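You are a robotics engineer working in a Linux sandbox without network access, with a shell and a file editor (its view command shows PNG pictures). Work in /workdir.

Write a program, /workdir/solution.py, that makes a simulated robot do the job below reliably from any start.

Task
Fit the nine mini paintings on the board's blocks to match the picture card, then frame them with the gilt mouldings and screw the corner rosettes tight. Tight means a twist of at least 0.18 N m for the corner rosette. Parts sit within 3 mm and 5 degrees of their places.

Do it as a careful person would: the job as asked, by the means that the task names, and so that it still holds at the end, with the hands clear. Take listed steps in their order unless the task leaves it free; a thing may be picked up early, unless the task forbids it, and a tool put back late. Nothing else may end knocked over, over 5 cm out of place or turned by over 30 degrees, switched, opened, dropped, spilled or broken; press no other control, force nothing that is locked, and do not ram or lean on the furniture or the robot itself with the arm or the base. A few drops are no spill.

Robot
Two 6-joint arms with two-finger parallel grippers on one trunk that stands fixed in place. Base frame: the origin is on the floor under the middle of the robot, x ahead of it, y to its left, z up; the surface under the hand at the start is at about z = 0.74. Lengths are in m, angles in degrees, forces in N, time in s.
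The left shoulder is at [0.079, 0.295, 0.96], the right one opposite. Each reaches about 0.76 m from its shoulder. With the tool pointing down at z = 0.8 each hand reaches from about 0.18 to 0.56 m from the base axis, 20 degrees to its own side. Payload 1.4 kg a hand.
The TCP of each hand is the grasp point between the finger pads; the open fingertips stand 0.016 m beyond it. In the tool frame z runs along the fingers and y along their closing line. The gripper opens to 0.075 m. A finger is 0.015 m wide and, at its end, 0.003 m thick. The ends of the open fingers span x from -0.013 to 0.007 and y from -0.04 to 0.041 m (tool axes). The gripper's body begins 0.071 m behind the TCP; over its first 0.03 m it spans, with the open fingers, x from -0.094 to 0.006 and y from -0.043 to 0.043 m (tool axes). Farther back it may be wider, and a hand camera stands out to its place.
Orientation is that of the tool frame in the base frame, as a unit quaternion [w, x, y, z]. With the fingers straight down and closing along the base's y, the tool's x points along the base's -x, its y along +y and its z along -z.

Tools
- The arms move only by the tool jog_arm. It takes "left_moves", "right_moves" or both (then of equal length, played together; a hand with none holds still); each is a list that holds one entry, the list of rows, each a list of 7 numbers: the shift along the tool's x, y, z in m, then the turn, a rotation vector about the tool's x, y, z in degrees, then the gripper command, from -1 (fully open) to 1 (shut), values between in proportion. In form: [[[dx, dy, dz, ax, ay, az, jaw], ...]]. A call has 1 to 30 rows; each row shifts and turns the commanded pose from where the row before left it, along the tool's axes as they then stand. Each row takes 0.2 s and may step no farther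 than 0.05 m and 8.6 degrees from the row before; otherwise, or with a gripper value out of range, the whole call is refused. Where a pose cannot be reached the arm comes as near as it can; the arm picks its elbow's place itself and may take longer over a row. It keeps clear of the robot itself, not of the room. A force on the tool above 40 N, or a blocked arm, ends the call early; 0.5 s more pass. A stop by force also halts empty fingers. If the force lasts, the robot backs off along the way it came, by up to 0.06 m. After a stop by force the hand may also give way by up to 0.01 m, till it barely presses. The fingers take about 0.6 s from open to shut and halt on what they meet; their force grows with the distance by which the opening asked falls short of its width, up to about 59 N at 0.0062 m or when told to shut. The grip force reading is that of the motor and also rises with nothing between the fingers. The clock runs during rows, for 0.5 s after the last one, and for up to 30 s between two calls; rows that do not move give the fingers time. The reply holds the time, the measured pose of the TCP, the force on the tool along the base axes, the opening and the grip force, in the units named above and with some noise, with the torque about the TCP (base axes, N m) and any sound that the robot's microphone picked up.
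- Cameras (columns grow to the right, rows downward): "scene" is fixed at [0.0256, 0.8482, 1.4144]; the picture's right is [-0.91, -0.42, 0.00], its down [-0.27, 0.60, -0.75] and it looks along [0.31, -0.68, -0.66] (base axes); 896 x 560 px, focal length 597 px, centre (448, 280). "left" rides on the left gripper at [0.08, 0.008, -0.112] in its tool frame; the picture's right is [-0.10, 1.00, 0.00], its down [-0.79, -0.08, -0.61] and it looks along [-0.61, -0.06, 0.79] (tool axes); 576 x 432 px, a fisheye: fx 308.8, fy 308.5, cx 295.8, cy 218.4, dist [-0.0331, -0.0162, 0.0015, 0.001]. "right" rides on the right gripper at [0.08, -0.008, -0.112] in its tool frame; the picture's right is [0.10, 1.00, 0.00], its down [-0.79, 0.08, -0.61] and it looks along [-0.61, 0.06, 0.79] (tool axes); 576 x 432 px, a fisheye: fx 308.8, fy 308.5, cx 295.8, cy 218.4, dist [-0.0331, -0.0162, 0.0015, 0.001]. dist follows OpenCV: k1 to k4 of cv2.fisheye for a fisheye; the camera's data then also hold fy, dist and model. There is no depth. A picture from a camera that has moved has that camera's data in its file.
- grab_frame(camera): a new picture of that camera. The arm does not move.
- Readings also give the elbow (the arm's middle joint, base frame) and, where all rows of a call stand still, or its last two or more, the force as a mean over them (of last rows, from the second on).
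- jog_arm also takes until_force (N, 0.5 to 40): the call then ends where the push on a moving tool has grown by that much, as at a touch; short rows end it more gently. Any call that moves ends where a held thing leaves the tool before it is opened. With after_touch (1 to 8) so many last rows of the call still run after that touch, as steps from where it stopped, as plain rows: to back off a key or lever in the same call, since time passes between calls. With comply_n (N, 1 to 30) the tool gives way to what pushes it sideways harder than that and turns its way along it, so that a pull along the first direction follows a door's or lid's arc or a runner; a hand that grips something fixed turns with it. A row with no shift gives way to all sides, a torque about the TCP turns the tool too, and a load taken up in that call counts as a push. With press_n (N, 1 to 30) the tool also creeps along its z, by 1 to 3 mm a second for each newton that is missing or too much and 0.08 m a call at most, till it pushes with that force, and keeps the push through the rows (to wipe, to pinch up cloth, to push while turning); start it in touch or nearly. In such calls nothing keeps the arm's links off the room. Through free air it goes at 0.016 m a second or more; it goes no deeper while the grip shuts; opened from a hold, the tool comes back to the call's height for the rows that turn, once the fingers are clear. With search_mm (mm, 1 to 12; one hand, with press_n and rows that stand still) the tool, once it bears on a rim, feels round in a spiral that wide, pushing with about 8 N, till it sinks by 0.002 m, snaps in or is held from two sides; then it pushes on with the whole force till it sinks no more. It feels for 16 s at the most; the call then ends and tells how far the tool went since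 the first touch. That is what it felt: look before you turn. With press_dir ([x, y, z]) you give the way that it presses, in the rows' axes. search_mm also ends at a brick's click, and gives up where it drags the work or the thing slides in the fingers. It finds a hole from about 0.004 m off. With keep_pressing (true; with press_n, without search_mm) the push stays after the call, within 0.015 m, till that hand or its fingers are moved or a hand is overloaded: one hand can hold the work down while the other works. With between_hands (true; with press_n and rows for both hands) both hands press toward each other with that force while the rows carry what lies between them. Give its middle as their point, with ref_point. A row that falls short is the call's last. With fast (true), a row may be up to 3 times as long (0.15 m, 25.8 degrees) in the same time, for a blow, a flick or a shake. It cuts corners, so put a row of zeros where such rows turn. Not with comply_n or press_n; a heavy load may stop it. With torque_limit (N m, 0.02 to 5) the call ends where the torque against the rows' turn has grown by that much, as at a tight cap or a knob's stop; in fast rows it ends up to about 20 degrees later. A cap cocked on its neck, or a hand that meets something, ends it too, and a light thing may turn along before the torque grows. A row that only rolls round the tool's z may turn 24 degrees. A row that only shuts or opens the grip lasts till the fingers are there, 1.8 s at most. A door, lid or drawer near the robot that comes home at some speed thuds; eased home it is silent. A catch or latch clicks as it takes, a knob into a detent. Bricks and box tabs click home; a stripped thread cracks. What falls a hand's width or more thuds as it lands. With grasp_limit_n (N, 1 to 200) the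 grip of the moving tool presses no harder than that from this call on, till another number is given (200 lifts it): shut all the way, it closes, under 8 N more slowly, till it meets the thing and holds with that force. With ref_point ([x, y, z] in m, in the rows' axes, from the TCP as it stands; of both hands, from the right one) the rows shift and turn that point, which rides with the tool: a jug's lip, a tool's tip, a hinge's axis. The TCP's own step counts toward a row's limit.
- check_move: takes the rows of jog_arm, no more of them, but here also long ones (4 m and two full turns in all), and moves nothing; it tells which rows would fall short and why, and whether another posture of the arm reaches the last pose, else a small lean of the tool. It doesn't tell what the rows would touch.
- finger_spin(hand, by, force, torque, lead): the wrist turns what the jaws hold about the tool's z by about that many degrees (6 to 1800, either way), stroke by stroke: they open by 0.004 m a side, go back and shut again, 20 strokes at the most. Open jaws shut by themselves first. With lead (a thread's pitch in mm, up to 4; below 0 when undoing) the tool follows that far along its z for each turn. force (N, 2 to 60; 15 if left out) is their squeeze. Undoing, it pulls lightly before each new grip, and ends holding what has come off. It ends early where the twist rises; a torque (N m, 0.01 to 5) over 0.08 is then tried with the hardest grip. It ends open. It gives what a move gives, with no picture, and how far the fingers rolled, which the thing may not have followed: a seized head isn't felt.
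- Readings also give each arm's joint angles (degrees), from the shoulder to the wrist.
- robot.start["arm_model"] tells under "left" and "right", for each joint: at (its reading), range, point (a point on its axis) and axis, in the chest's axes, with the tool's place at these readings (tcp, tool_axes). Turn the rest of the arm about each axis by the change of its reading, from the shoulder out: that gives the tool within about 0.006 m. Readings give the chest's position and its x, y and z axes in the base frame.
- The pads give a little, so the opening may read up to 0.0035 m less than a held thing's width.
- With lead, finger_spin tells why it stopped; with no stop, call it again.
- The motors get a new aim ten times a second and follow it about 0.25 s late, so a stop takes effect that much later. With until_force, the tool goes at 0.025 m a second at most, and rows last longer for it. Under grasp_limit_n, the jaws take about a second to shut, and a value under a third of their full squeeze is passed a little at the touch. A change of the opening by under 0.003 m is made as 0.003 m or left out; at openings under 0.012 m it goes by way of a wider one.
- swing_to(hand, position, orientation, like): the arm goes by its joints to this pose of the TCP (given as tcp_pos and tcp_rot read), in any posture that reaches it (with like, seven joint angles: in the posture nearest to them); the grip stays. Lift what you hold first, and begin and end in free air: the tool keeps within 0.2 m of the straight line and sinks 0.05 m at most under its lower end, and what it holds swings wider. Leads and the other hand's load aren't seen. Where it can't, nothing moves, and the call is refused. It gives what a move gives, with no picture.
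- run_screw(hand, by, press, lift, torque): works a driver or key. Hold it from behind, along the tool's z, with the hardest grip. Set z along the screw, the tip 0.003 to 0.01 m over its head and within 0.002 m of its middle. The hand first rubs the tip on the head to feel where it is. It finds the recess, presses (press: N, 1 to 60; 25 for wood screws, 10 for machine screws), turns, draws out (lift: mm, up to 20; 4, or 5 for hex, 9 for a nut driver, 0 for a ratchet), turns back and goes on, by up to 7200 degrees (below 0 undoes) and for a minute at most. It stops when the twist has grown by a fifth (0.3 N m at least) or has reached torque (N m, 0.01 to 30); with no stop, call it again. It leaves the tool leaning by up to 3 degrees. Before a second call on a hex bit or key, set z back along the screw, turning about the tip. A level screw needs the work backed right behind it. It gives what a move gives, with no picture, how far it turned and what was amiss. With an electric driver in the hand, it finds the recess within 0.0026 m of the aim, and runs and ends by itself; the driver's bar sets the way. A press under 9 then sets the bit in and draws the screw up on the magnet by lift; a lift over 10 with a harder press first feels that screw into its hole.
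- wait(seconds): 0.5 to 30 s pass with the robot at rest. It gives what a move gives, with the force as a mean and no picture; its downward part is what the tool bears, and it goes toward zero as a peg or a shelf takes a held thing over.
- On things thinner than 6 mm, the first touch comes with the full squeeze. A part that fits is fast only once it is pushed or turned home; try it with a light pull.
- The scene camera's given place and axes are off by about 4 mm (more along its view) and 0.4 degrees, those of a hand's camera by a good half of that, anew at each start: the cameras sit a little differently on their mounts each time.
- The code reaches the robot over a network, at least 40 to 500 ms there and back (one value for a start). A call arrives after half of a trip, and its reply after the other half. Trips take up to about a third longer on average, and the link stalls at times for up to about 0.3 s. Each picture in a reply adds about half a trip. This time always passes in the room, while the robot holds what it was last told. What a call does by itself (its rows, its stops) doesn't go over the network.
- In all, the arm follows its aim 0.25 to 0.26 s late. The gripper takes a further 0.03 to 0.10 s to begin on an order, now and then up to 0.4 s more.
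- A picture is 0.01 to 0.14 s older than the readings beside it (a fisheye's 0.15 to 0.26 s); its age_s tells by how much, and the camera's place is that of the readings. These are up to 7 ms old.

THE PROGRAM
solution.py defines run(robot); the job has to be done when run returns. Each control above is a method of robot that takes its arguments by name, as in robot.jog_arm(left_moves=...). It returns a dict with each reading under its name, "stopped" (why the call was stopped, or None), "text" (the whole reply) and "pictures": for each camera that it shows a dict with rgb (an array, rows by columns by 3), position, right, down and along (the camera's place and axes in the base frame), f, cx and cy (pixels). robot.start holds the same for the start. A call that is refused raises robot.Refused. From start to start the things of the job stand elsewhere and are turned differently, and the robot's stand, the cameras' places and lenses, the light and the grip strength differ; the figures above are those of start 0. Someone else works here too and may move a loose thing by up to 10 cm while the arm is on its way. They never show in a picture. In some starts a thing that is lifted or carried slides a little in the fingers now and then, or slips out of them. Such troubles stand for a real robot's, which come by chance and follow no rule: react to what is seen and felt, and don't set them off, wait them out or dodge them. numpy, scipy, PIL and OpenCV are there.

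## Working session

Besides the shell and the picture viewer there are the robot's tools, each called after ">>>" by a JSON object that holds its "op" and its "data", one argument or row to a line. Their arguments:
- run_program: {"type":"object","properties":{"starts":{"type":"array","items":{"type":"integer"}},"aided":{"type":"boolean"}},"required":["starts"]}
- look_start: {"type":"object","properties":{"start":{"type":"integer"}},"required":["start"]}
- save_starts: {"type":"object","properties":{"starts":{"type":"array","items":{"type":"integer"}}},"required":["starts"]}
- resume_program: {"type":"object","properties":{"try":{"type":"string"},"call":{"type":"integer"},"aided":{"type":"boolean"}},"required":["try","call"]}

Start 0 reads:
clock: 0.0
left_tcp_pos: [0.3258, 0.2246, 0.9594]
left_tcp_rot: [0.002, 0.0, 1.0, 0.004]
left_wrist_force: [-0.3, 0.3, 0.1]
left_ft_torque: [-0.04, -0.04, -0.03]
left_gripper_width: 0.075
left_gripper_force: 0.1
left_joint angles: [13.9, 10.3, 0.0, 98.0, 71.7, 90.5, 13.9]
left_elbow: [0.125, 0.284, 1.2202]
right_tcp_pos: [0.2885, -0.4243, 0.9802]
right_tcp_rot: [0.001, 0.002, 1.0, -0.005]
right_wrist_force: [-0.7, -0.6, -1.3]
right_ft_torque: [0.0, 0.01, 0.02]
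right_gripper_width: 0.075
right_gripper_force: 0.1
right_joint angles: [-24.3, 5.6, 0.0, 98.6, 75.4, 90.5, -24.0]
right_elbow: [0.102, -0.319, 1.223]
chest position: [-0.0001, -0.0, 0.96]
chest axes: [[1.0, 0.0, 0.0], [0.0, 1.0, 0.0], [0.0, 0.0, 1.0]]
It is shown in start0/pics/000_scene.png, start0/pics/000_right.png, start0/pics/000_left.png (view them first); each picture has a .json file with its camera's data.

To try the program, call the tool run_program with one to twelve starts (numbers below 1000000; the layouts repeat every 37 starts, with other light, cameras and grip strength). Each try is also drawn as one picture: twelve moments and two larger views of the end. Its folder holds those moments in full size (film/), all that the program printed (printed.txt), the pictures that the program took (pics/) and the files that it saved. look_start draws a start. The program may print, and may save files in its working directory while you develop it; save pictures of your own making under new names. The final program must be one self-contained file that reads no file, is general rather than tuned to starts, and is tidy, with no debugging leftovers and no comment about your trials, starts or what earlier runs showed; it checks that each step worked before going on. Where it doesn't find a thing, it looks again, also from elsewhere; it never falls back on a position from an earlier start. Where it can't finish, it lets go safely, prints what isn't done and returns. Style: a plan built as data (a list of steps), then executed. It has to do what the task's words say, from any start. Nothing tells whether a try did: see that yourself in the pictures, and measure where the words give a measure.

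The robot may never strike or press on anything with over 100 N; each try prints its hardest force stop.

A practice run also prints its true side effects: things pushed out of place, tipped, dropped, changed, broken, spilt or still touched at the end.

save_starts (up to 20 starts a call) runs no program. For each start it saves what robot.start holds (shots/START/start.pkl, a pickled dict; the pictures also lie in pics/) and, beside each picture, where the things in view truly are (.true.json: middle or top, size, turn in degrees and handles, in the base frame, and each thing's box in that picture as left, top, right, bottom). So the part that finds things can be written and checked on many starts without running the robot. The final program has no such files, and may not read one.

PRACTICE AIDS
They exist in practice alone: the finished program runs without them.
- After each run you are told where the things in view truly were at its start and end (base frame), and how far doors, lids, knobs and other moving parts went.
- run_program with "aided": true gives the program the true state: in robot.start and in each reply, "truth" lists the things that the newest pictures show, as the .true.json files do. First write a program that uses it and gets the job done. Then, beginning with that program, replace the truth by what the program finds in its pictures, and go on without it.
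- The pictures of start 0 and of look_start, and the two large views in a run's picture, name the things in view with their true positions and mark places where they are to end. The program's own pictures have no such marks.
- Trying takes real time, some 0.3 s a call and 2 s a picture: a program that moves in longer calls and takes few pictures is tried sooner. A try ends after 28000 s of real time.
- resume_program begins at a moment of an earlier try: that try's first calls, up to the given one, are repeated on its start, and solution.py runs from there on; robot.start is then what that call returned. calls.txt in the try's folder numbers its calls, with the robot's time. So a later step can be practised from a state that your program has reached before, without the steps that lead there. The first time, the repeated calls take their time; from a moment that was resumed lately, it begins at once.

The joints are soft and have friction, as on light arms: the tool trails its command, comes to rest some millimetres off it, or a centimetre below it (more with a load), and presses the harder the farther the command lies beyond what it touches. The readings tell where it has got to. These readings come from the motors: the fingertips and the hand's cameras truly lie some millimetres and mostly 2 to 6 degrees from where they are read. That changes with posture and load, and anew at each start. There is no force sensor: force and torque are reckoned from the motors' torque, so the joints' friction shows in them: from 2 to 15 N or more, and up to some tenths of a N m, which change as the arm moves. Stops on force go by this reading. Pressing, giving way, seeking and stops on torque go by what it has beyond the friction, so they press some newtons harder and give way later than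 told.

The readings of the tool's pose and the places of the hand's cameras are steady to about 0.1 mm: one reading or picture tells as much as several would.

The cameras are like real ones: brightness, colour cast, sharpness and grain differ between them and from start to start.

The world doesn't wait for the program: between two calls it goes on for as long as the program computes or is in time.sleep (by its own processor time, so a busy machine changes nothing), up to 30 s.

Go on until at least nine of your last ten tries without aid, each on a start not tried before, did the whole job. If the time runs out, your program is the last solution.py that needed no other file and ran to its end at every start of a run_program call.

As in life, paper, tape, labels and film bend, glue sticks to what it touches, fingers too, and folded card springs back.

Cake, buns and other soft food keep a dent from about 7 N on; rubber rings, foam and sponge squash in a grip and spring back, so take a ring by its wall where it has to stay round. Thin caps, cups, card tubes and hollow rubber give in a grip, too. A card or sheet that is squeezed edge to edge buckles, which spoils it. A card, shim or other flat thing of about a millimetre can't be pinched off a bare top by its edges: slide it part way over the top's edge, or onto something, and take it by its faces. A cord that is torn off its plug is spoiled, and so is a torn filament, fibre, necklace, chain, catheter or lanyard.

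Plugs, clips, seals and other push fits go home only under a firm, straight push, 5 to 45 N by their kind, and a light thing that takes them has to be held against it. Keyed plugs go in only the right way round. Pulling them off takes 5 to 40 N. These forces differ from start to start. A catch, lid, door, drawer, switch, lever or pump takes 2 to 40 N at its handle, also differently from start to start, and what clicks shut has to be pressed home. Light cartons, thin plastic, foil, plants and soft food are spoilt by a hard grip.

```bash
cd /workdir; ls -laR . | head -50; cat start0/pics/*.json; nproc; free -g; python3 -c "import numpy, scipy, cv2, PIL; print(numpy.__version__, scipy.__version__, cv2.__version__, PIL.__version__)"; python3 --version; pip list 2>/dev/null
```

```text
.:
total 16
drwxr-xr-x  4 agent agent 4096 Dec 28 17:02 .
drwxr-xr-x 22 root  root  4096 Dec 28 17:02 ..
drwxr-xr-x  2 agent agent 4096 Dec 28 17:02 pics
drwxr-xr-x  3 agent agent 4096 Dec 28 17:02 start0

./pics:
total 8
drwxr-xr-x 2 agent agent 4096 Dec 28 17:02 .
drwxr-xr-x 4 agent agent 4096 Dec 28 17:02 ..

./start0:
total 12
drwxr-xr-x 3 agent agent 4096 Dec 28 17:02 .
drwxr-xr-x 4 agent agent 4096 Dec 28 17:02 ..
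drwxr-xr-x 2 agent agent 4096 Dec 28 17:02 pics

./start0/pics:
total 1416
drwxr-xr-x 2 agent agent   4096 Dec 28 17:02 .
drwxr-xr-x 3 agent agent   4096 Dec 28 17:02 ..
-rw-r--r-- 1 agent agent    274 Jan  1  1970 000_left.json
-rw-r--r-- 1 agent agent 404824 Jan  1  1970 000_left.png
-rw-r--r-- 1 agent agent    275 Jan  1  1970 000_right.json
-rw-r--r-- 1 agent agent 361137 Jan  1  1970 000_right.png
-rw-r--r-- 1 agent agent    198 Jan  1  1970 000_scene.json
-rw-r--r-- 1 agent agent 658295 Jan  1  1970 000_scene.png
{"position": [0.2465, 0.2314, 1.0711], "right": [0.0985, 0.9951, 0.0094], "down": [0.7864, -0.0836, 0.6121], "along": [0.6098, -0.0529, -0.7907], "f": 308.8, "cx": 295.8, "cy": 218.4, "fy": 308.5, "dist": [-0.0331, -0.0162, 0.0015, 0.001], "model": "fisheye", "age_s": 0.19}{"position": [0.2078, -0.4297, 1.0912], "right": [-0.0925, 0.9957, -0.0095], "down": [0.7871, 0.079, 0.6117], "along": [0.6097, 0.0491, -0.7911], "f": 308.8, "cx": 295.8, "cy": 218.4, "fy": 308.5, "dist": [-0.0331, -0.0162, 0.0015, 0.001], "model": "fisheye", "age_s": 0.201}{"position": [0.0256, 0.8482, 1.4144], "right": [-0.9089, -0.417, 0.0], "down": [-0.2749, 0.5992, -0.7519], "along": [0.3136, -0.6834, -0.6593], "f": 596.7, "cx": 448.0, "cy": 280.0, "age_s": 0.077}2
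               total        used        free      shared  buff/cache   available
Mem:               3           0           3           0           0           3
Swap:              0           0           0
2.3.5 1.16.1 4.12.0 12.3.0
Python 3.13.15
```

View /workdir/start0/pics/000_scene.png

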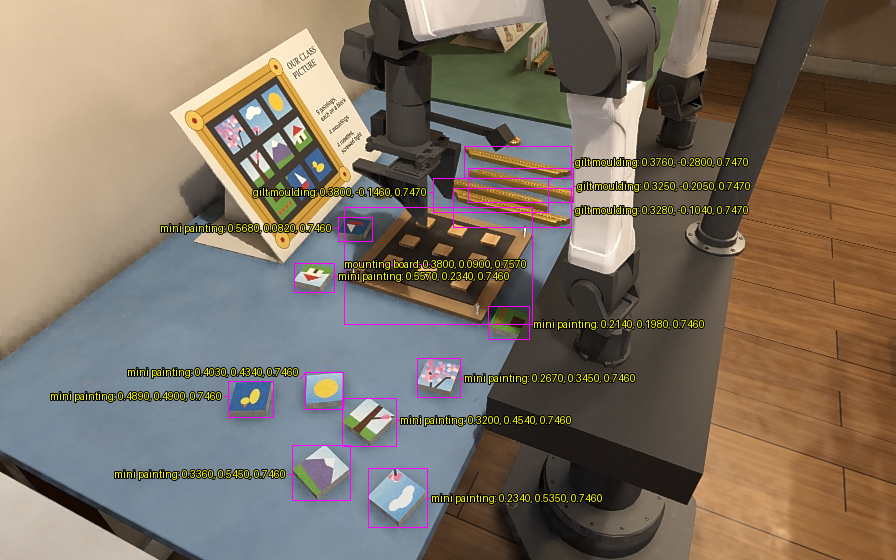

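View /workdir/start0/pics/000_left.png

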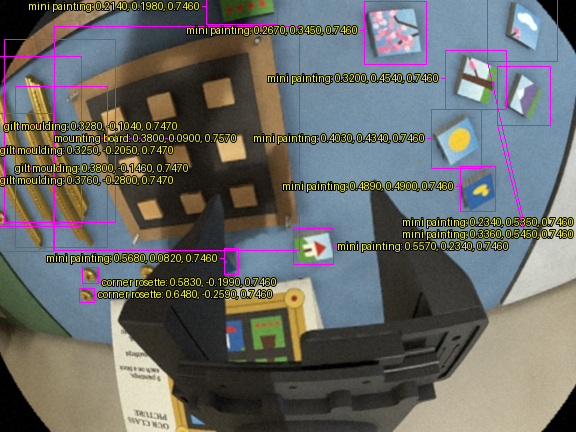

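View /workdir/start0/pics/000_right.png

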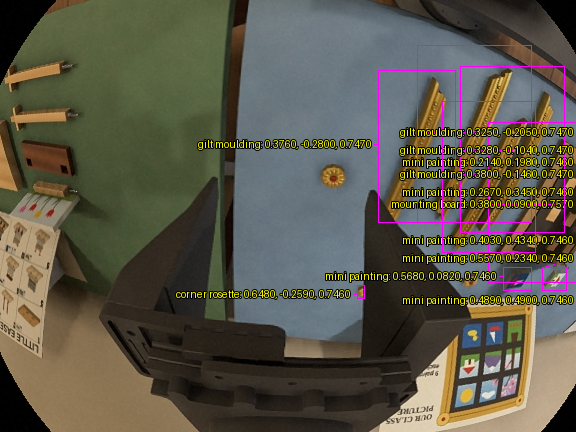

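>>> {"op": "save_starts", "data": {
  "starts": [0,1,2,3,4,5,6,7,8,9,10,11,12,13,14,15,16,17,18,19]
}}

```text
shots/0: start.pkl, pics/000_scene.true.json, pics/000_right.true.json, pics/000_left.true.json
shots/1: start.pkl, pics/000_scene.true.json, pics/000_right.true.json, pics/000_left.true.json
shots/2: start.pkl, pics/000_scene.true.json, pics/000_right.true.json, pics/000_left.true.json
shots/3: start.pkl, pics/000_scene.true.json, pics/000_right.true.json, pics/000_left.true.json
shots/4: start.pkl, pics/000_scene.true.json, pics/000_right.true.json, pics/000_left.true.json
shots/5: start.pkl, pics/000_scene.true.json, pics/000_right.true.json, pics/000_left.true.json
shots/6: start.pkl, pics/000_scene.true.json, pics/000_right.true.json, pics/000_left.true.json
shots/7: start.pkl, pics/000_scene.true.json, pics/000_right.true.json, pics/000_left.true.json
shots/8: start.pkl, pics/000_scene.true.json, pics/000_right.true.json, pics/000_left.true.json
shots/9: start.pkl, pics/000_scene.true.json, pics/000_right.true.json, pics/000_left.true.json
shots/10: start.pkl, pics/000_scene.true.json, pics/000_right.true.json, pics/000_left.true.json
shots/11: start.pkl, pics/000_scene.true.json, pics/000_right.true.json, pics/000_left.true.json
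shots/12: start.pkl, pics/000_scene.true.json, pics/000_right.true.json, pics/000_left.true.json
shots/13: start.pkl, pics/000_scene.true.json, pics/000_right.true.json, pics/000_left.true.json
shots/14: start.pkl, pics/000_scene.true.json, pics/000_right.true.json, pics/000_left.true.json
shots/15: start.pkl, pics/000_scene.true.json, pics/000_right.true.json, pics/000_left.true.json
shots/16: start.pkl, pics/000_scene.true.json, pics/000_right.true.json, pics/000_left.true.json
shots/17: start.pkl, pics/000_scene.true.json, pics/000_right.true.json, pics/000_left.true.json
shots/18: start.pkl, pics/000_scene.true.json, pics/000_right.true.json, pics/000_left.true.json
shots/19: start.pkl, pics/000_scene.true.json, pics/000_right.true.json, pics/000_left.true.json
```

```bash
cd /workdir; ls -la shots/0 shots/0/pics; cat shots/0/pics/000_scene.true.json; echo; cat shots/0/pics/000_right.true.json; echo; python3 -c "
import pickle
d=pickle.load(open('shots/0/start.pkl','rb'))
for k,v in d.items():
    if k=='pictures':
        for c,p in v.items():
            print(c,{kk:(vv if kk!='rgb' else vv.shape) for kk,vv in p.items()})
    else: print(k,repr(v))
"
```

```text
shots/0:
total 2948
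drwxr-xr-x  3 agent agent    4096 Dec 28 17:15 .
drwxr-xr-x 22 agent agent    4096 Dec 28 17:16 ..
drwxr-xr-x  2 agent agent    4096 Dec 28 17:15 pics
-rw-r--r--  1 agent agent 3003169 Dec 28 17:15 start.pkl

shots/0/pics:
total 1444
drwxr-xr-x 2 agent agent   4096 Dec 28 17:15 .
drwxr-xr-x 3 agent agent   4096 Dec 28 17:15 ..
-rw-r--r-- 1 agent agent    274 Jan  1  1970 000_left.json
-rw-r--r-- 1 agent agent 402950 Jan  1  1970 000_left.png
-rw-r--r-- 1 agent agent   2768 Jan  1  1970 000_left.true.json
-rw-r--r-- 1 agent agent    275 Jan  1  1970 000_right.json
-rw-r--r-- 1 agent agent 366304 Jan  1  1970 000_right.png
-rw-r--r-- 1 agent agent   2670 Jan  1  1970 000_right.true.json
-rw-r--r-- 1 agent agent    198 Jan  1  1970 000_scene.json
-rw-r--r-- 1 agent agent 670318 Jan  1  1970 000_scene.png
-rw-r--r-- 1 agent agent   2731 Jan  1  1970 000_scene.true.json
{"time_s": 0.0, "things": [{"name": "mounting board", "centre": [0.38, 0.09, 0.757], "size": [0.254, 0.254, 0.034], "yaw": -90.0, "tilt": 0, "foot_top_z": [0.74, 0.773], "box": [344, 207, 532, 324]}, {"name": "mini painting", "centre": [0.267, 0.345, 0.746], "size": [0.05, 0.05, 0.012], "yaw": -172.0, "tilt": 0, "foot_top_z": [0.74, 0.752], "box": [417, 358, 460, 397]}, {"name": "mini painting", "centre": [0.234, 0.535, 0.746], "size": [0.05, 0.05, 0.012], "yaw": 76.0, "tilt": 0, "foot_top_z": [0.74, 0.752], "box": [368, 468, 427, 527]}, {"name": "mini painting", "centre": [0.403, 0.434, 0.746], "size": [0.05, 0.05, 0.012], "yaw": 32.0, "tilt": 0, "foot_top_z": [0.74, 0.752], "box": [305, 372, 343, 409]}, {"name": "mini painting", "centre": [0.32, 0.454, 0.746], "size": [0.05, 0.05, 0.012], "yaw": 166.0, "tilt": 0, "foot_top_z": [0.74, 0.752], "box": [342, 398, 396, 446]}, {"name": "mini painting", "centre": [0.336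, 0.545, 0.746], "size": [0.05, 0.05, 0.012], "yaw": 160.0, "tilt": 0, "foot_top_z": [0.74, 0.752], "box": [292, 445, 350, 500]}, {"name": "mini painting", "centre": [0.557, 0.234, 0.746], "size": [0.05, 0.05, 0.012], "yaw": 6.0, "tilt": 0, "foot_top_z": [0.74, 0.752], "box": [294, 263, 334, 292]}, {"name": "mini painting", "centre": [0.214, 0.198, 0.746], "size": [0.05, 0.05, 0.012], "yaw": 92.0, "tilt": 0, "foot_top_z": [0.74, 0.752], "box": [488, 306, 529, 339]}, {"name": "mini painting", "centre": [0.568, 0.082, 0.746], "size": [0.05, 0.05, 0.012], "yaw": 13.0, "tilt": 0, "foot_top_z": [0.74, 0.752], "box": [338, 217, 372, 241]}, {"name": "mini painting", "centre": [0.489, 0.49, 0.746], "size": [0.05, 0.05, 0.012], "yaw": -63.0, "tilt": 0, "foot_top_z": [0.74, 0.752], "box": [228, 381, 273, 417]}, {"name": "gilt moulding", "centre": [0.328, -0.104, 0.747], "size": [0.253, 0.024, 0.014], "yaw": -1.0, "tilt": 0, "foot_top_z": [0.74, 0.754], "box": [453, 188, 571, 227]}, {"name": "gilt moulding", "centre": [0.38, -0.146, 0.747], "size": [0.253, 0.024, 0.014], "yaw": -180.0, "tilt": 0, "foot_top_z": [0.74, 0.754], "box": [433, 178, 548, 212]}, {"name": "gilt moulding", "centre": [0.325, -0.205, 0.747], "size": [0.253, 0.024, 0.014], "yaw": 179.0, "tilt": 0, "foot_top_z": [0.74, 0.754], "box": [468, 168, 573, 202]}, {"name": "gilt moulding", "centre": [0.376, -0.28, 0.747], "size": [0.253, 0.024, 0.014], "yaw": -1.0, "tilt": 0, "foot_top_z": [0.74, 0.754], "box": [464, 146, 571, 178]}, {"name": "corner rosette", "centre": [0.648, -0.259, 0.746], "size": [0.032, 0.032, 0.013], "yaw": 69.0, "tilt": 0, "foot_top_z": [0.74, 0.753]}, {"name": "corner rosette", "centre": [0.583, -0.199, 0.746], "size": [0.032, 0.032, 0.013], "yaw": -68.0, "tilt": 0, "foot_top_z": [0.74, 0.753]}]}
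{"time_s": 0.0, "things": [{"name": "mounting board", "centre": [0.38, 0.09, 0.757], "size": [0.254, 0.254, 0.034], "yaw": -90.0, "tilt": 0, "foot_top_z": [0.74, 0.773], "box": [488, 122, 620, 282]}, {"name": "mini painting", "centre": [0.267, 0.345, 0.746], "size": [0.05, 0.05, 0.012], "yaw": -172.0, "tilt": 0, "foot_top_z": [0.74, 0.752], "box": [622, 198, 624, 205]}, {"name": "mini painting", "centre": [0.234, 0.535, 0.746], "size": [0.05, 0.05, 0.012], "yaw": 76.0, "tilt": 0, "foot_top_z": [0.74, 0.752]}, {"name": "mini painting", "centre": [0.403, 0.434, 0.746], "size": [0.05, 0.05, 0.012], "yaw": 32.0, "tilt": 0, "foot_top_z": [0.74, 0.752], "box": [607, 231, 623, 253]}, {"name": "mini painting", "centre": [0.32, 0.454, 0.746], "size": [0.05, 0.05, 0.012], "yaw": 166.0, "tilt": 0, "foot_top_z": [0.74, 0.752]}, {"name": "mini painting", "centre": [0.336, 0.545, 0.746], "size": [0.05, 0.05, 0.012], "yaw": 160.0, "tilt": 0, "foot_top_z": [0.74, 0.752]}, {"name": "mini painting", "centre": [0.557, 0.234, 0.746], "size": [0.05, 0.05, 0.012], "yaw": 6.0, "tilt": 0, "foot_top_z": [0.74, 0.752], "box": [542, 267, 566, 290]}, {"name": "mini painting", "centre": [0.214, 0.198, 0.746], "size": [0.05, 0.05, 0.012], "yaw": 92.0, "tilt": 0, "foot_top_z": [0.74, 0.752], "box": [609, 145, 622, 175]}, {"name": "mini painting", "centre": [0.568, 0.082, 0.746], "size": [0.05, 0.05, 0.012], "yaw": 13.0, "tilt": 0, "foot_top_z": [0.74, 0.752], "box": [503, 267, 531, 290]}, {"name": "mini painting", "centre": [0.489, 0.49, 0.746], "size": [0.05, 0.05, 0.012], "yaw": -63.0, "tilt": 0, "foot_top_z": [0.74, 0.752], "box": [597, 255, 614, 274]}, {"name": "gilt moulding", "centre": [0.328, -0.104, 0.747], "size": [0.253, 0.024, 0.014], "yaw": -1.0, "tilt": 0, "foot_top_z": [0.74, 0.754], "box":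 [460, 66, 564, 232]}, {"name": "gilt moulding", "centre": [0.38, -0.146, 0.747], "size": [0.253, 0.024, 0.014], "yaw": -180.0, "tilt": 0, "foot_top_z": [0.74, 0.754], "box": [442, 101, 535, 252]}, {"name": "gilt moulding", "centre": [0.325, -0.205, 0.747], "size": [0.253, 0.024, 0.014], "yaw": 179.0, "tilt": 0, "foot_top_z": [0.74, 0.754], "box": [417, 45, 531, 222]}, {"name": "gilt moulding", "centre": [0.376, -0.28, 0.747], "size": [0.253, 0.024, 0.014], "yaw": -1.0, "tilt": 0, "foot_top_z": [0.74, 0.754], "box": [378, 70, 455, 222]}, {"name": "corner rosette", "centre": [0.648, -0.259, 0.746], "size": [0.032, 0.032, 0.013], "yaw": 69.0, "tilt": 0, "foot_top_z": [0.74, 0.753], "box": [357, 285, 364, 298]}, {"name": "corner rosette", "centre": [0.583, -0.199, 0.746], "size": [0.032, 0.032, 0.013], "yaw": -68.0, "tilt": 0, "foot_top_z": [0.74, 0.753]}]}
stopped None
text 'clock: 0.0\nleft_tcp_pos: [0.3258, 0.2246, 0.9594]\nleft_tcp_rot: [0.002, 0.0, 1.0, 0.004]\nleft_wrist_force: [-0.3, 0.3, 0.1]\nleft_ft_torque: [-0.04, -0.04, -0.03]\nleft_gripper_width: 0.075\nleft_gripper_force: 0.1\nleft_joint angles: [13.9, 10.3, 0.0, 98.0, 71.7, 90.5, 13.9]\nleft_elbow: [0.125, 0.284, 1.2202]\nright_tcp_pos: [0.2885, -0.4243, 0.9802]\nright_tcp_rot: [0.001, 0.002, 1.0, -0.005]\nright_wrist_force: [-0.7, -0.6, -1.3]\nright_ft_torque: [0.0, 0.01, 0.02]\nright_gripper_width: 0.075\nright_gripper_force: 0.1\nright_joint angles: [-24.3, 5.6, 0.0, 98.6, 75.4, 90.5, -24.0]\nright_elbow: [0.102, -0.319, 1.223]\nchest position: [-0.0001, -0.0, 0.96]\nchest axes: [[1.0, 0.0, 0.0], [0.0, 1.0, 0.0], [0.0, 0.0, 1.0]]'
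clock 0.0
left_tcp_pos [0.3258, 0.2246, 0.9594]
left_tcp_rot [0.002, 0.0, 1.0, 0.004]
left_wrist_force [-0.3, 0.3, 0.1]
left_ft_torque [-0.04, -0.04, -0.03]
left_gripper_width 0.075
left_gripper_force 0.1
left_joint angles [13.9, 10.3, 0.0, 98.0, 71.7, 90.5, 13.9]
left_elbow [0.125, 0.284, 1.2202]
right_tcp_pos [0.2885, -0.4243, 0.9802]
right_tcp_rot [0.001, 0.002, 1.0, -0.005]
right_wrist_force [-0.7, -0.6, -1.3]
right_ft_torque [0.0, 0.01, 0.02]
right_gripper_width 0.075
right_gripper_force 0.1
right_joint angles [-24.3, 5.6, 0.0, 98.6, 75.4, 90.5, -24.0]
right_elbow [0.102, -0.319, 1.223]
chest position [-0.0001, -0.0, 0.96]
chest axes [[1.0, 0.0, 0.0], [0.0, 1.0, 0.0], [0.0, 0.0, 1.0]]
scene {'position': array([0.0256, 0.8482, 1.4144]), 'right': array([-0.9089, -0.417 ,  0.    ]), 'down': array([-0.2749,  0.5992, -0.7519]), 'along': array([ 0.3136, -0.6834, -0.6593]), 'f': 596.7, 'cx': 448.0, 'cy': 280.0, 'age_s': 0.077, 'rgb': (560, 896, 3)}
right {'position': array([ 0.2078, -0.4297,  1.0912]), 'right': array([-0.0925,  0.9957, -0.0095]), 'down': array([0.7871, 0.079 , 0.6117]), 'along': array([ 0.6097,  0.0491, -0.7911]), 'f': 308.8, 'cx': 295.8, 'cy': 218.4, 'fy': 308.5, 'dist': array([-0.0331, -0.0162,  0.0015,  0.001 ]), 'model': 'fisheye', 'age_s': 0.201, 'rgb': (432, 576, 3)}
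left {'position': array([0.2465, 0.2314, 1.0711]), 'right': array([0.0985, 0.9951, 0.0094]), 'down': array([ 0.7864, -0.0836,  0.6121]), 'along': array([ 0.6098, -0.0529, -0.7907]), 'f': 308.8, 'cx': 295.8, 'cy': 218.4, 'fy': 308.5, 'dist': array([-0.0331, -0.0162,  0.0015,  0.001 ]), 'model': 'fisheye', 'age_s': 0.19, 'rgb': (432, 576, 3)}
arm_model {'left': {'at': [13.92, 10.26, 0.0, 98.02, 71.67, 90.49, 13.92], 'range': [[-148.0, 173.0], [-88.0, 118.0], [0.0, 0.0], [2.0, 175.0], [-88.0, 88.0], [2.0, 178.0], [-118.0, 118.0]], 'point': [[0.06, 0.3, -0.0409], [0.0794, 0.2952, 0.0], [0.0794, 0.2952, 0.0], [0.125, 0.2838, 0.2598], [0.3691, 0.2233, 0.2399], [0.4075, 0.2138, 0.1659], [0.3693, 0.2236, 0.1306]], 'axis': [[0.0, 0.0, -1.0], [0.2406, 0.9706, 0.0], [0.0, 0.0, 0.0], [0.2406, 0.9706, 0.0], [0.2406, 0.9706, 0.0], [0.9706, -0.2406, 0.0009], [-0.0029, -0.0081, 1.0]], 'slides': [False, False, False, False, False, False, False], 'tcp': [0.3257, 0.2247, -0.0005], 'tool_axes': [[-1.0, 0.0001, -0.0029], [0.0001, 1.0, 0.0081], [0.0029, 0.0081, -1.0]]}, 'right': {'at': [-24.27, 5.61, 0.0, 98.62, 75.39, 90.5, -24.03], 'range': [[-148.0, 173.0], [-88.0, 118.0], [0.0, 0.0], [2.0, 175.0], [-88.0, 88.0], [2.0, 178.0], [-118.0, 118.0]], 'point': [[0.06, -0.3, -0.0409], [0.0782, -0.3082, 0.0], [0.0782, -0.3082, 0.0], [0.1018, -0.3188, 0.2627], [0.3317, -0.4225, 0.2606], [0.3682, -0.4389, 0.1869], [0.3322, -0.4231, 0.1513]], 'axis': [[0.0, 0.0, 1.0], [0.411, 0.9116, 0.0], [0.0, 0.0, 0.0], [0.411, 0.9116, 0.0], [0.411, 0.9116, 0.0], [-0.9116, 0.411, -0.0064], [0.0023, -0.0106, -0.9999]], 'slides': [False, False, False, False, False, False, False], 'tcp': [0.2885, -0.4243, 0.0203], 'tool_axes': [[-1.0, 0.0042, -0.0023], [0.0042, 0.9999, -0.0106], [0.0023, -0.0106, -0.9999]]}}
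```

View /workdir/shots/0/pics/000_scene.png

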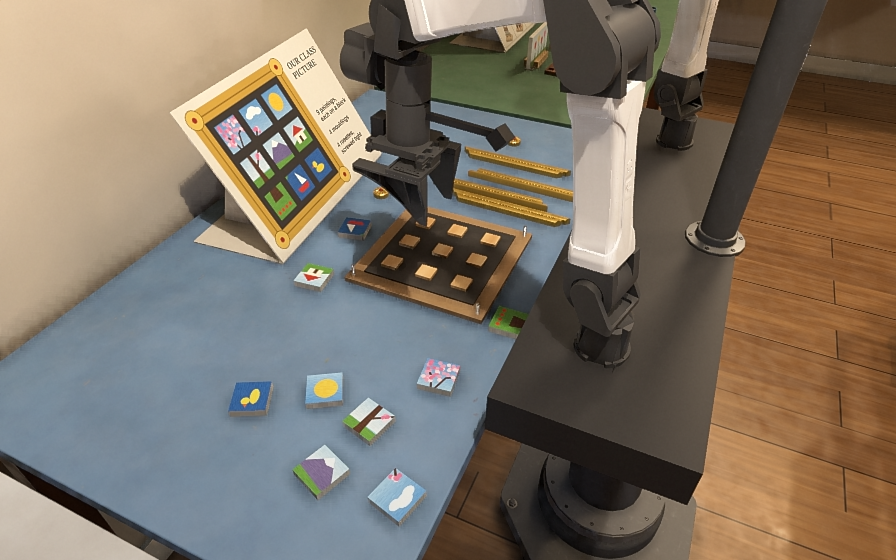

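>>> {"op": "save_starts", "data": {
  "starts": [20,21,22,23,24,25,26,27,28,29,30,31,32,33,34,35,36]
}}

```text
shots/20: start.pkl, pics/000_scene.true.json, pics/000_right.true.json, pics/000_left.true.json
shots/21: start.pkl, pics/000_scene.true.json, pics/000_right.true.json, pics/000_left.true.json
shots/22: start.pkl, pics/000_scene.true.json, pics/000_right.true.json, pics/000_left.true.json
shots/23: start.pkl, pics/000_scene.true.json, pics/000_right.true.json, pics/000_left.true.json
shots/24: start.pkl, pics/000_scene.true.json, pics/000_right.true.json, pics/000_left.true.json
shots/25: start.pkl, pics/000_scene.true.json, pics/000_right.true.json, pics/000_left.true.json
shots/26: start.pkl, pics/000_scene.true.json, pics/000_right.true.json, pics/000_left.true.json
shots/27: start.pkl, pics/000_scene.true.json, pics/000_right.true.json, pics/000_left.true.json
shots/28: start.pkl, pics/000_scene.true.json, pics/000_right.true.json, pics/000_left.true.json
shots/29: start.pkl, pics/000_scene.true.json, pics/000_right.true.json, pics/000_left.true.json
shots/30: start.pkl, pics/000_scene.true.json, pics/000_right.true.json, pics/000_left.true.json
shots/31: start.pkl, pics/000_scene.true.json, pics/000_right.true.json, pics/000_left.true.json
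shots/32: start.pkl, pics/000_scene.true.json, pics/000_right.true.json, pics/000_left.true.json
shots/33: start.pkl, pics/000_scene.true.json, pics/000_right.true.json, pics/000_left.true.json
shots/34: start.pkl, pics/000_scene.true.json, pics/000_right.true.json, pics/000_left.true.json
shots/35: start.pkl, pics/000_scene.true.json, pics/000_right.true.json, pics/000_left.true.json
shots/36: start.pkl, pics/000_scene.true.json, pics/000_right.true.json, pics/000_left.true.json
```

```bash
cd /workdir; mkdir -p dev tmp; cat > dev/mont.py <<'E'
import sys,cv2,numpy as np
def mont(files,out,cols=2,scale=1.0,crop=None,label=True):
    ims=[]
    for f in files:
        im=cv2.imread(f) if isinstance(f,str) else f
        if crop: im=im[crop[1]:crop[3],crop[0]:crop[2]]
        if scale!=1: im=cv2.resize(im,None,fx=scale,fy=scale,interpolation=cv2.INTER_CUBIC if scale>1 else cv2.INTER_AREA)
        im=im.copy()
        if label and isinstance(f,str): cv2.putText(im,f[-32:],(4,14),0,0.45,(0,255,255),1)
        ims.append(im)
    h=max(i.shape[0] for i in ims);w=max(i.shape[1] for i in ims)
    rows=(len(ims)+cols-1)//cols
    M=np.zeros((rows*h,cols*w,3),np.uint8)
    for k,i in enumerate(ims):
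        M[k//cols*h:k//cols*h+i.shape[0],k%cols*w:k%cols*w+i.shape[1]]=i
    cv2.imwrite(out,M)
if __name__=='__main__':
    mont(sys.argv[4:],sys.argv[1],int(sys.argv[2]),float(sys.argv[3]))
E
python3 dev/mont.py tmp/m1.png 2 1 shots/{1,2,3,4,5,6}/pics/000_scene.png
```

```text
(no output)
```

View /workdir/tmp/m1.png

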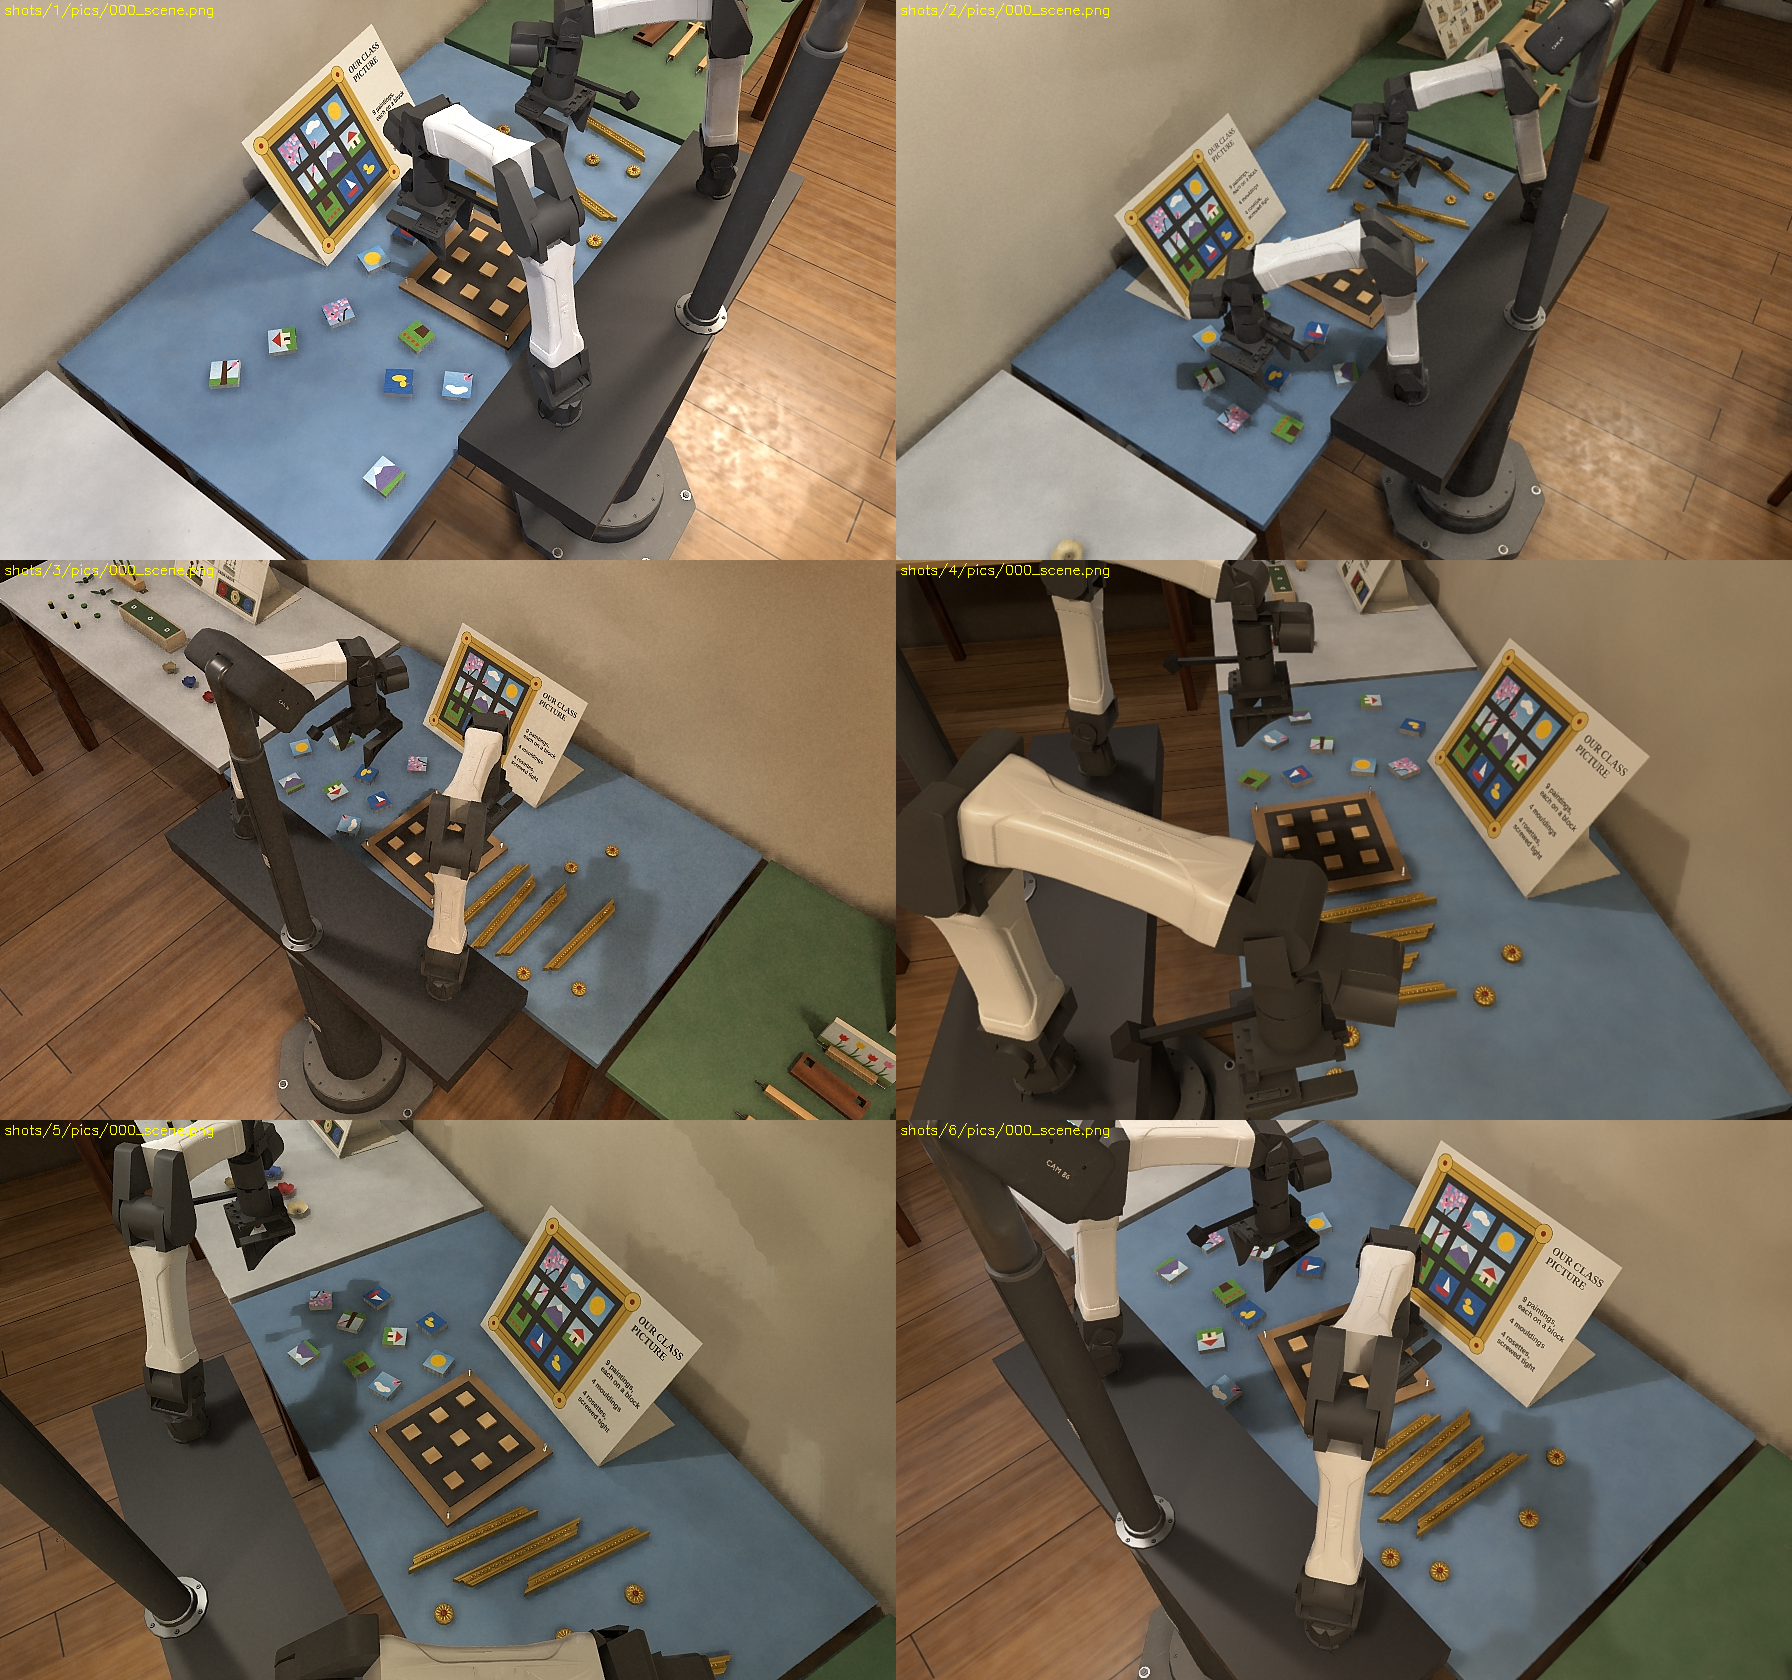

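```bash
cd /workdir; cat > dev/layouts.py <<'E'
import json,glob,numpy as np,pickle
import cv2
W=1200;H=520
ims=[]
allp={}
for s in range(37):
    th={}
    for c in ('scene','left','right'):
        for t in json.load(open(f'shots/{s}/pics/000_{c}.true.json'))['things']:
            th[(t['name'],tuple(t['centre']))]=t
    names={}
    for (n,c),t in th.items(): names.setdefault(n,[]).append(t); allp.setdefault(n,[]).append(t['centre']+[t['yaw']])
    d=pickle.load(open(f'shots/{s}/start.pkl','rb'))
    b=names['mounting board'][0]
    print(s,{n[:6]:len(v) for n,v in names.items()},b['centre'],b['yaw'],'mould',[(round(t['centre'][0],2),round(t['centre'][1],2),int(t['yaw'])) for t in names.get('gilt moulding',[])], d['chest position'])
    im=np.full((H,W,3),255,np.uint8)
    P=lambda x,y:(int(600-y*800),int(620-x*800))
    for (n,c),t in th.items():
        a=np.radians(t['yaw']);R=np.array([[np.cos(a),-np.sin(a)],[np.sin(a),np.cos(a)]])
        q=np.array([[1,1],[1,-1],[-1,-1],[-1,1]])*np.array(t['size'][:2])/2@R.T+np.array(c[:2])
        cv2.polylines(im,[np.array([P(*p) for p in q])],True,(0,0,0),2)
    for y in (.3,-.3): cv2.circle(im,P(.12,y),8,(0,0,255),-1)
    cv2.putText(im,str(s),(10,50),0,1.5,(0,0,255),2)
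    cv2.rectangle(im,(0,0),(W-1,H-1),(255,0,0),2)
    ims.append(im)
from mont import mont
mont(ims,'tmp/lay.png',4,0.4)
for n,v in allp.items():
    v=np.array(v);print(n,v.min(0),v.max(0))
E
python3 dev/layouts.py
```

```text
0 {'mounti': 1, 'mini p': 9, 'gilt m': 4, 'corner': 2} [0.38, 0.09, 0.757] -90.0 mould [(0.33, -0.1, -1), (0.38, -0.15, -180), (0.33, -0.2, 179), (0.38, -0.28, -1)] [-0.0001, -0.0, 0.96]
1 {'mounti': 1, 'mini p': 9, 'gilt m': 4, 'corner': 2} [0.345, 0.066, 0.757] -89.0 mould [(0.38, -0.09, 0), (0.42, -0.15, 176), (0.33, -0.23, -14), (0.36, -0.44, 169)] [-0.0002, -0.0001, 0.9599]
2 {'mounti': 1, 'mini p': 9, 'gilt m': 4, 'corner': 2} [0.373, 0.0, 0.757] -92.0 mould [(0.39, -0.46, 160), (0.39, -0.19, -3), (0.34, -0.27, -168), (0.61, -0.34, 99)] [-0.0001, -0.0, 0.96]
3 {'mounti': 1, 'mini p': 9, 'gilt m': 4, 'corner': 2} [0.363, 0.001, 0.757] -95.0 mould [(0.35, -0.19, -2), (0.33, -0.25, -177), (0.36, -0.31, 179), (0.4, -0.41, 177)] [0.0001, -0.0, 0.96]
4 {'mounti': 1, 'mini p': 9, 'gilt m': 4, 'corner': 2} [0.457, 0.135, 0.757] -88.0 mould [(0.49, -0.04, 4), (0.47, -0.11, -179), (0.43, -0.16, -177), (0.47, -0.21, -1)] [0.0, 0.0002, 0.96]
5 {'mounti': 1, 'mini p': 9, 'gilt m': 4, 'corner': 2} [0.49, 0.1, 0.757] -173.0 mould [(0.41, -0.08, -4), (0.47, -0.15, 176), (0.55, -0.21, -4), (0.53, -0.41, 158)] [0.0002, 0.0002, 0.96]
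6 {'mounti': 1, 'mini p': 9, 'gilt m': 4, 'corner': 2} [0.428, 0.094, 0.757] -17.0 mould [(0.35, -0.1, -1), (0.4, -0.15, -178), (0.38, -0.2, -180), (0.41, -0.25, -4)] [-0.0002, -0.0001, 0.96]
7 {'mounti': 1, 'mini p': 9, 'gilt m': 4, 'corner': 2} [0.41, 0.136, 0.757] -95.0 mould [(0.44, -0.03, 0), (0.45, -0.07, 179), (0.38, -0.16, 4), (0.48, -0.36, 13)] [0.0001, -0.0001, 0.9601]
8 {'mounti': 1, 'mini p': 9, 'gilt m': 4, 'corner': 2} [0.457, 0.12, 0.757] -5.0 mould [(0.27, 0.12, -94), (0.39, -0.06, 2), (0.35, -0.14, -176), (0.36, -0.25, 1)] [-0.0, -0.0001, 0.9601]
9 {'mounti': 1, 'mini p': 9, 'gilt m': 4, 'corner': 2} [0.449, -0.011, 0.757] -91.0 mould [(0.5, -0.2, 0), (0.47, -0.25, 178), (0.52, -0.31, 177), (0.47, -0.36, 1)] [-0.0001, 0.0, 0.9599]
10 {'mounti': 1, 'mini p': 9, 'gilt m': 4, 'corner': 2} [0.489, -0.045, 0.757] 79.0 mould [(0.48, -0.36, -179), (0.45, -0.24, -180), (0.45, -0.28, -179), (0.42, -0.55, -10)] [-0.0001, -0.0002, 0.9599]
11 {'mounti': 1, 'mini p': 9, 'gilt m': 4, 'corner': 2} [0.38, -0.01, 0.757] -90.0 mould [(0.38, -0.19, -1), (0.33, -0.24, 176), (0.39, -0.3, -178), (0.59, -0.42, -3)] [-0.0, -0.0001, 0.96]
12 {'mounti': 1, 'mini p': 9, 'gilt m': 4, 'corner': 2} [0.451, -0.028, 0.757] -92.0 mould [(0.47, -0.26, -7), (0.66, -0.26, 90), (0.47, -0.35, 173), (0.68, -0.53, 86)] [-0.0001, 0.0, 0.9601]
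13 {'mounti': 1, 'mini p': 9, 'gilt m': 4, 'corner': 2} [0.43, -0.01, 0.757] -90.0 mould [(0.46, -0.18, 5), (0.38, -0.29, -177), (0.27, -0.0, 94), (0.53, -0.39, -19)] [0.0, 0.0001, 0.9602]
14 {'mounti': 1, 'mini p': 9, 'gilt m': 4, 'corner': 2} [0.378, 0.071, 0.757] -99.0 mould [(0.22, -0.25, 90), (0.42, -0.13, 0), (0.41, -0.2, 179), (0.43, -0.24, 1)] [-0.0001, 0.0, 0.96]
15 {'mounti': 1, 'mini p': 9, 'gilt m': 4, 'corner': 2} [0.408, 0.079, 0.757] 4.0 mould [(0.36, -0.09, 1), (0.33, -0.16, 178), (0.38, -0.2, -180), (0.38, -0.3, 6)] [-0.0001, 0.0, 0.96]
16 {'mounti': 1, 'mini p': 9, 'gilt m': 4, 'corner': 2} [0.402, 0.03, 0.757] -94.0 mould [(0.39, -0.14, 3), (0.39, -0.2, 177), (0.38, -0.25, -180), (0.57, -0.41, 3)] [0.0001, -0.0, 0.9602]
17 {'mounti': 1, 'mini p': 9, 'gilt m': 4, 'corner': 2} [0.404, 0.089, 0.757] -82.0 mould [(0.43, -0.09, 0), (0.63, 0.05, 89), (0.39, -0.19, -180), (0.47, -0.3, -1)] [-0.0, -0.0002, 0.9601]
18 {'mounti': 1, 'mini p': 9, 'gilt m': 4, 'corner': 2} [0.465, -0.005, 0.757] -101.0 mould [(0.45, -0.2, 0), (0.41, -0.29, 175), (0.26, -0.05, -95), (0.59, -0.38, -85)] [-0.0, 0.0001, 0.9601]
19 {'mounti': 1, 'mini p': 9, 'gilt m': 4, 'corner': 2} [0.359, -0.011, 0.757] -95.0 mould [(0.37, -0.23, 13), (0.59, -0.21, 91), (0.34, -0.31, -180), (0.37, -0.36, 1)] [0.0, 0.0, 0.96]
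20 {'mounti': 1, 'mini p': 9, 'gilt m': 4, 'corner': 2} [0.295, 0.096, 0.757] 82.0 mould [(0.38, -0.1, 0), (0.32, -0.15, 179), (0.35, -0.22, 180), (0.31, -0.27, -3)] [0.0, 0.0, 0.9598]
21 {'mounti': 1, 'mini p': 9, 'gilt m': 4, 'corner': 2} [0.402, 0.082, 0.757] -82.0 mould [(0.43, -0.09, 0), (0.4, -0.14, 179), (0.59, -0.21, -87), (0.59, -0.41, 167)] [0.0001, 0.0, 0.9598]
22 {'mounti': 1, 'mini p': 9, 'gilt m': 4, 'corner': 2} [0.43, 0.09, 0.757] -90.0 mould [(0.51, -0.08, 177), (0.36, -0.15, -179), (0.48, -0.21, 176), (0.43, -0.26, 0)] [0.0001, 0.0001, 0.96]
23 {'mounti': 1, 'mini p': 9, 'gilt m': 4, 'corner': 2} [0.478, -0.021, 0.757] -23.0 mould [(0.66, -0.37, 106), (0.45, -0.23, 172), (0.4, -0.31, -177), (0.46, -0.37, 0)] [-0.0001, 0.0001, 0.9601]
24 {'mounti': 1, 'mini p': 9, 'gilt m': 4, 'corner': 2} [0.366, -0.022, 0.757] -87.0 mould [(0.34, -0.2, 4), (0.33, -0.28, 4), (0.45, -0.5, 3), (0.42, -0.36, -1)] [0.0001, 0.0001, 0.9601]
25 {'mounti': 1, 'mini p': 9, 'gilt m': 4, 'corner': 2} [0.375, 0.136, 0.757] 89.0 mould [(0.28, -0.07, 13), (0.41, -0.39, -15), (0.37, -0.15, 174), (0.29, -0.21, 1)] [-0.0, 0.0002, 0.9599]
26 {'mounti': 1, 'mini p': 9, 'gilt m': 4, 'corner': 2} [0.34, 0.016, 0.757] -87.0 mould [(0.39, -0.16, 3), (0.38, -0.21, -180), (0.41, -0.32, 169), (0.59, -0.29, 85)] [0.0, -0.0, 0.9601]
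27 {'mounti': 1, 'mini p': 9, 'gilt m': 4, 'corner': 2} [0.563, 0.078, 0.757] -96.0 mould [(0.49, -0.12, 6), (0.49, -0.2, -174), (0.45, -0.26, 179), (0.49, -0.34, -3)] [0.0001, 0.0002, 0.9601]
28 {'mounti': 1, 'mini p': 9, 'gilt m': 4, 'corner': 2} [0.459, 0.021, 0.757] -93.0 mould [(0.43, -0.15, -3), (0.63, -0.38, -5), (0.46, -0.21, -174), (0.57, -0.32, -2)] [-0.0001, 0.0001, 0.9601]
29 {'mounti': 1, 'mini p': 9, 'gilt m': 4, 'corner': 2} [0.465, 0.132, 0.757] -92.0 mould [(0.49, -0.04, 2), (0.43, -0.1, 177), (0.48, -0.15, 180), (0.47, -0.2, 1)] [-0.0002, -0.0002, 0.96]
30 {'mounti': 1, 'mini p': 9, 'gilt m': 4, 'corner': 2} [0.48, 0.14, 0.757] -90.0 mould [(0.44, -0.14, -2), (0.48, -0.1, -180), (0.31, 0.03, -96), (0.53, -0.21, 4)] [0.0, 0.0001, 0.96]
31 {'mounti': 1, 'mini p': 9, 'gilt m': 4, 'corner': 2} [0.52, 0.091, 0.757] -88.0 mould [(0.49, -0.1, 178), (0.52, -0.16, 175), (0.45, -0.22, 0), (0.53, -0.27, -1)] [0.0, -0.0001, 0.96]
32 {'mounti': 1, 'mini p': 9, 'gilt m': 4, 'corner': 2} [0.549, -0.022, 0.757] -92.0 mould [(0.48, -0.2, -1), (0.43, -0.26, 177), (0.48, -0.31, -180), (0.46, -0.38, -1)] [-0.0, -0.0, 0.9601]
33 {'mounti': 1, 'mini p': 9, 'gilt m': 4, 'corner': 2} [0.396, -0.036, 0.757] 179.0 mould [(0.62, -0.16, -87), (0.43, -0.2, -177), (0.42, -0.25, 179), (0.42, -0.34, -16)] [0.0002, 0.0, 0.9601]
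34 {'mounti': 1, 'mini p': 9, 'gilt m': 4, 'corner': 2} [0.35, -0.031, 0.757] -90.0 mould [(0.36, -0.19, 2), (0.34, -0.24, -179), (0.39, -0.29, 176), (0.37, -0.45, -65)] [-0.0, 0.0, 0.96]
35 {'mounti': 1, 'mini p': 9, 'gilt m': 4, 'corner': 2} [0.45, -0.064, 0.757] -93.0 mould [(0.38, -0.24, 2), (0.48, -0.3, 175), (0.43, -0.35, -180), (0.54, -0.56, -16)] [-0.0, 0.0001, 0.9599]
36 {'mounti': 1, 'mini p': 9, 'gilt m': 4, 'corner': 2} [0.435, 0.028, 0.757] -93.0 mould [(0.43, -0.14, 0), (0.49, -0.2, 177), (0.43, -0.25, -180), (0.35, -0.4, -62)] [-0.0, -0.0, 0.9601]
mounting board [ 2.95e-01 -6.40e-02  7.57e-01 -1.73e+02] [5.63e-01 1.40e-01 7.57e-01 1.79e+02]
mini painting [ 1.89e-01 -1.25e-01  7.46e-01 -1.78e+02] [  0.728   0.657   0.746 180.   ]
gilt moulding [   0.22    -0.564    0.747 -180.   ] [6.75e-01 1.18e-01 7.47e-01 1.80e+02]
corner rosette [   0.208   -0.554    0.746 -175.   ] [ 6.52e-01 -3.40e-02  7.46e-01  1.75e+02]
```

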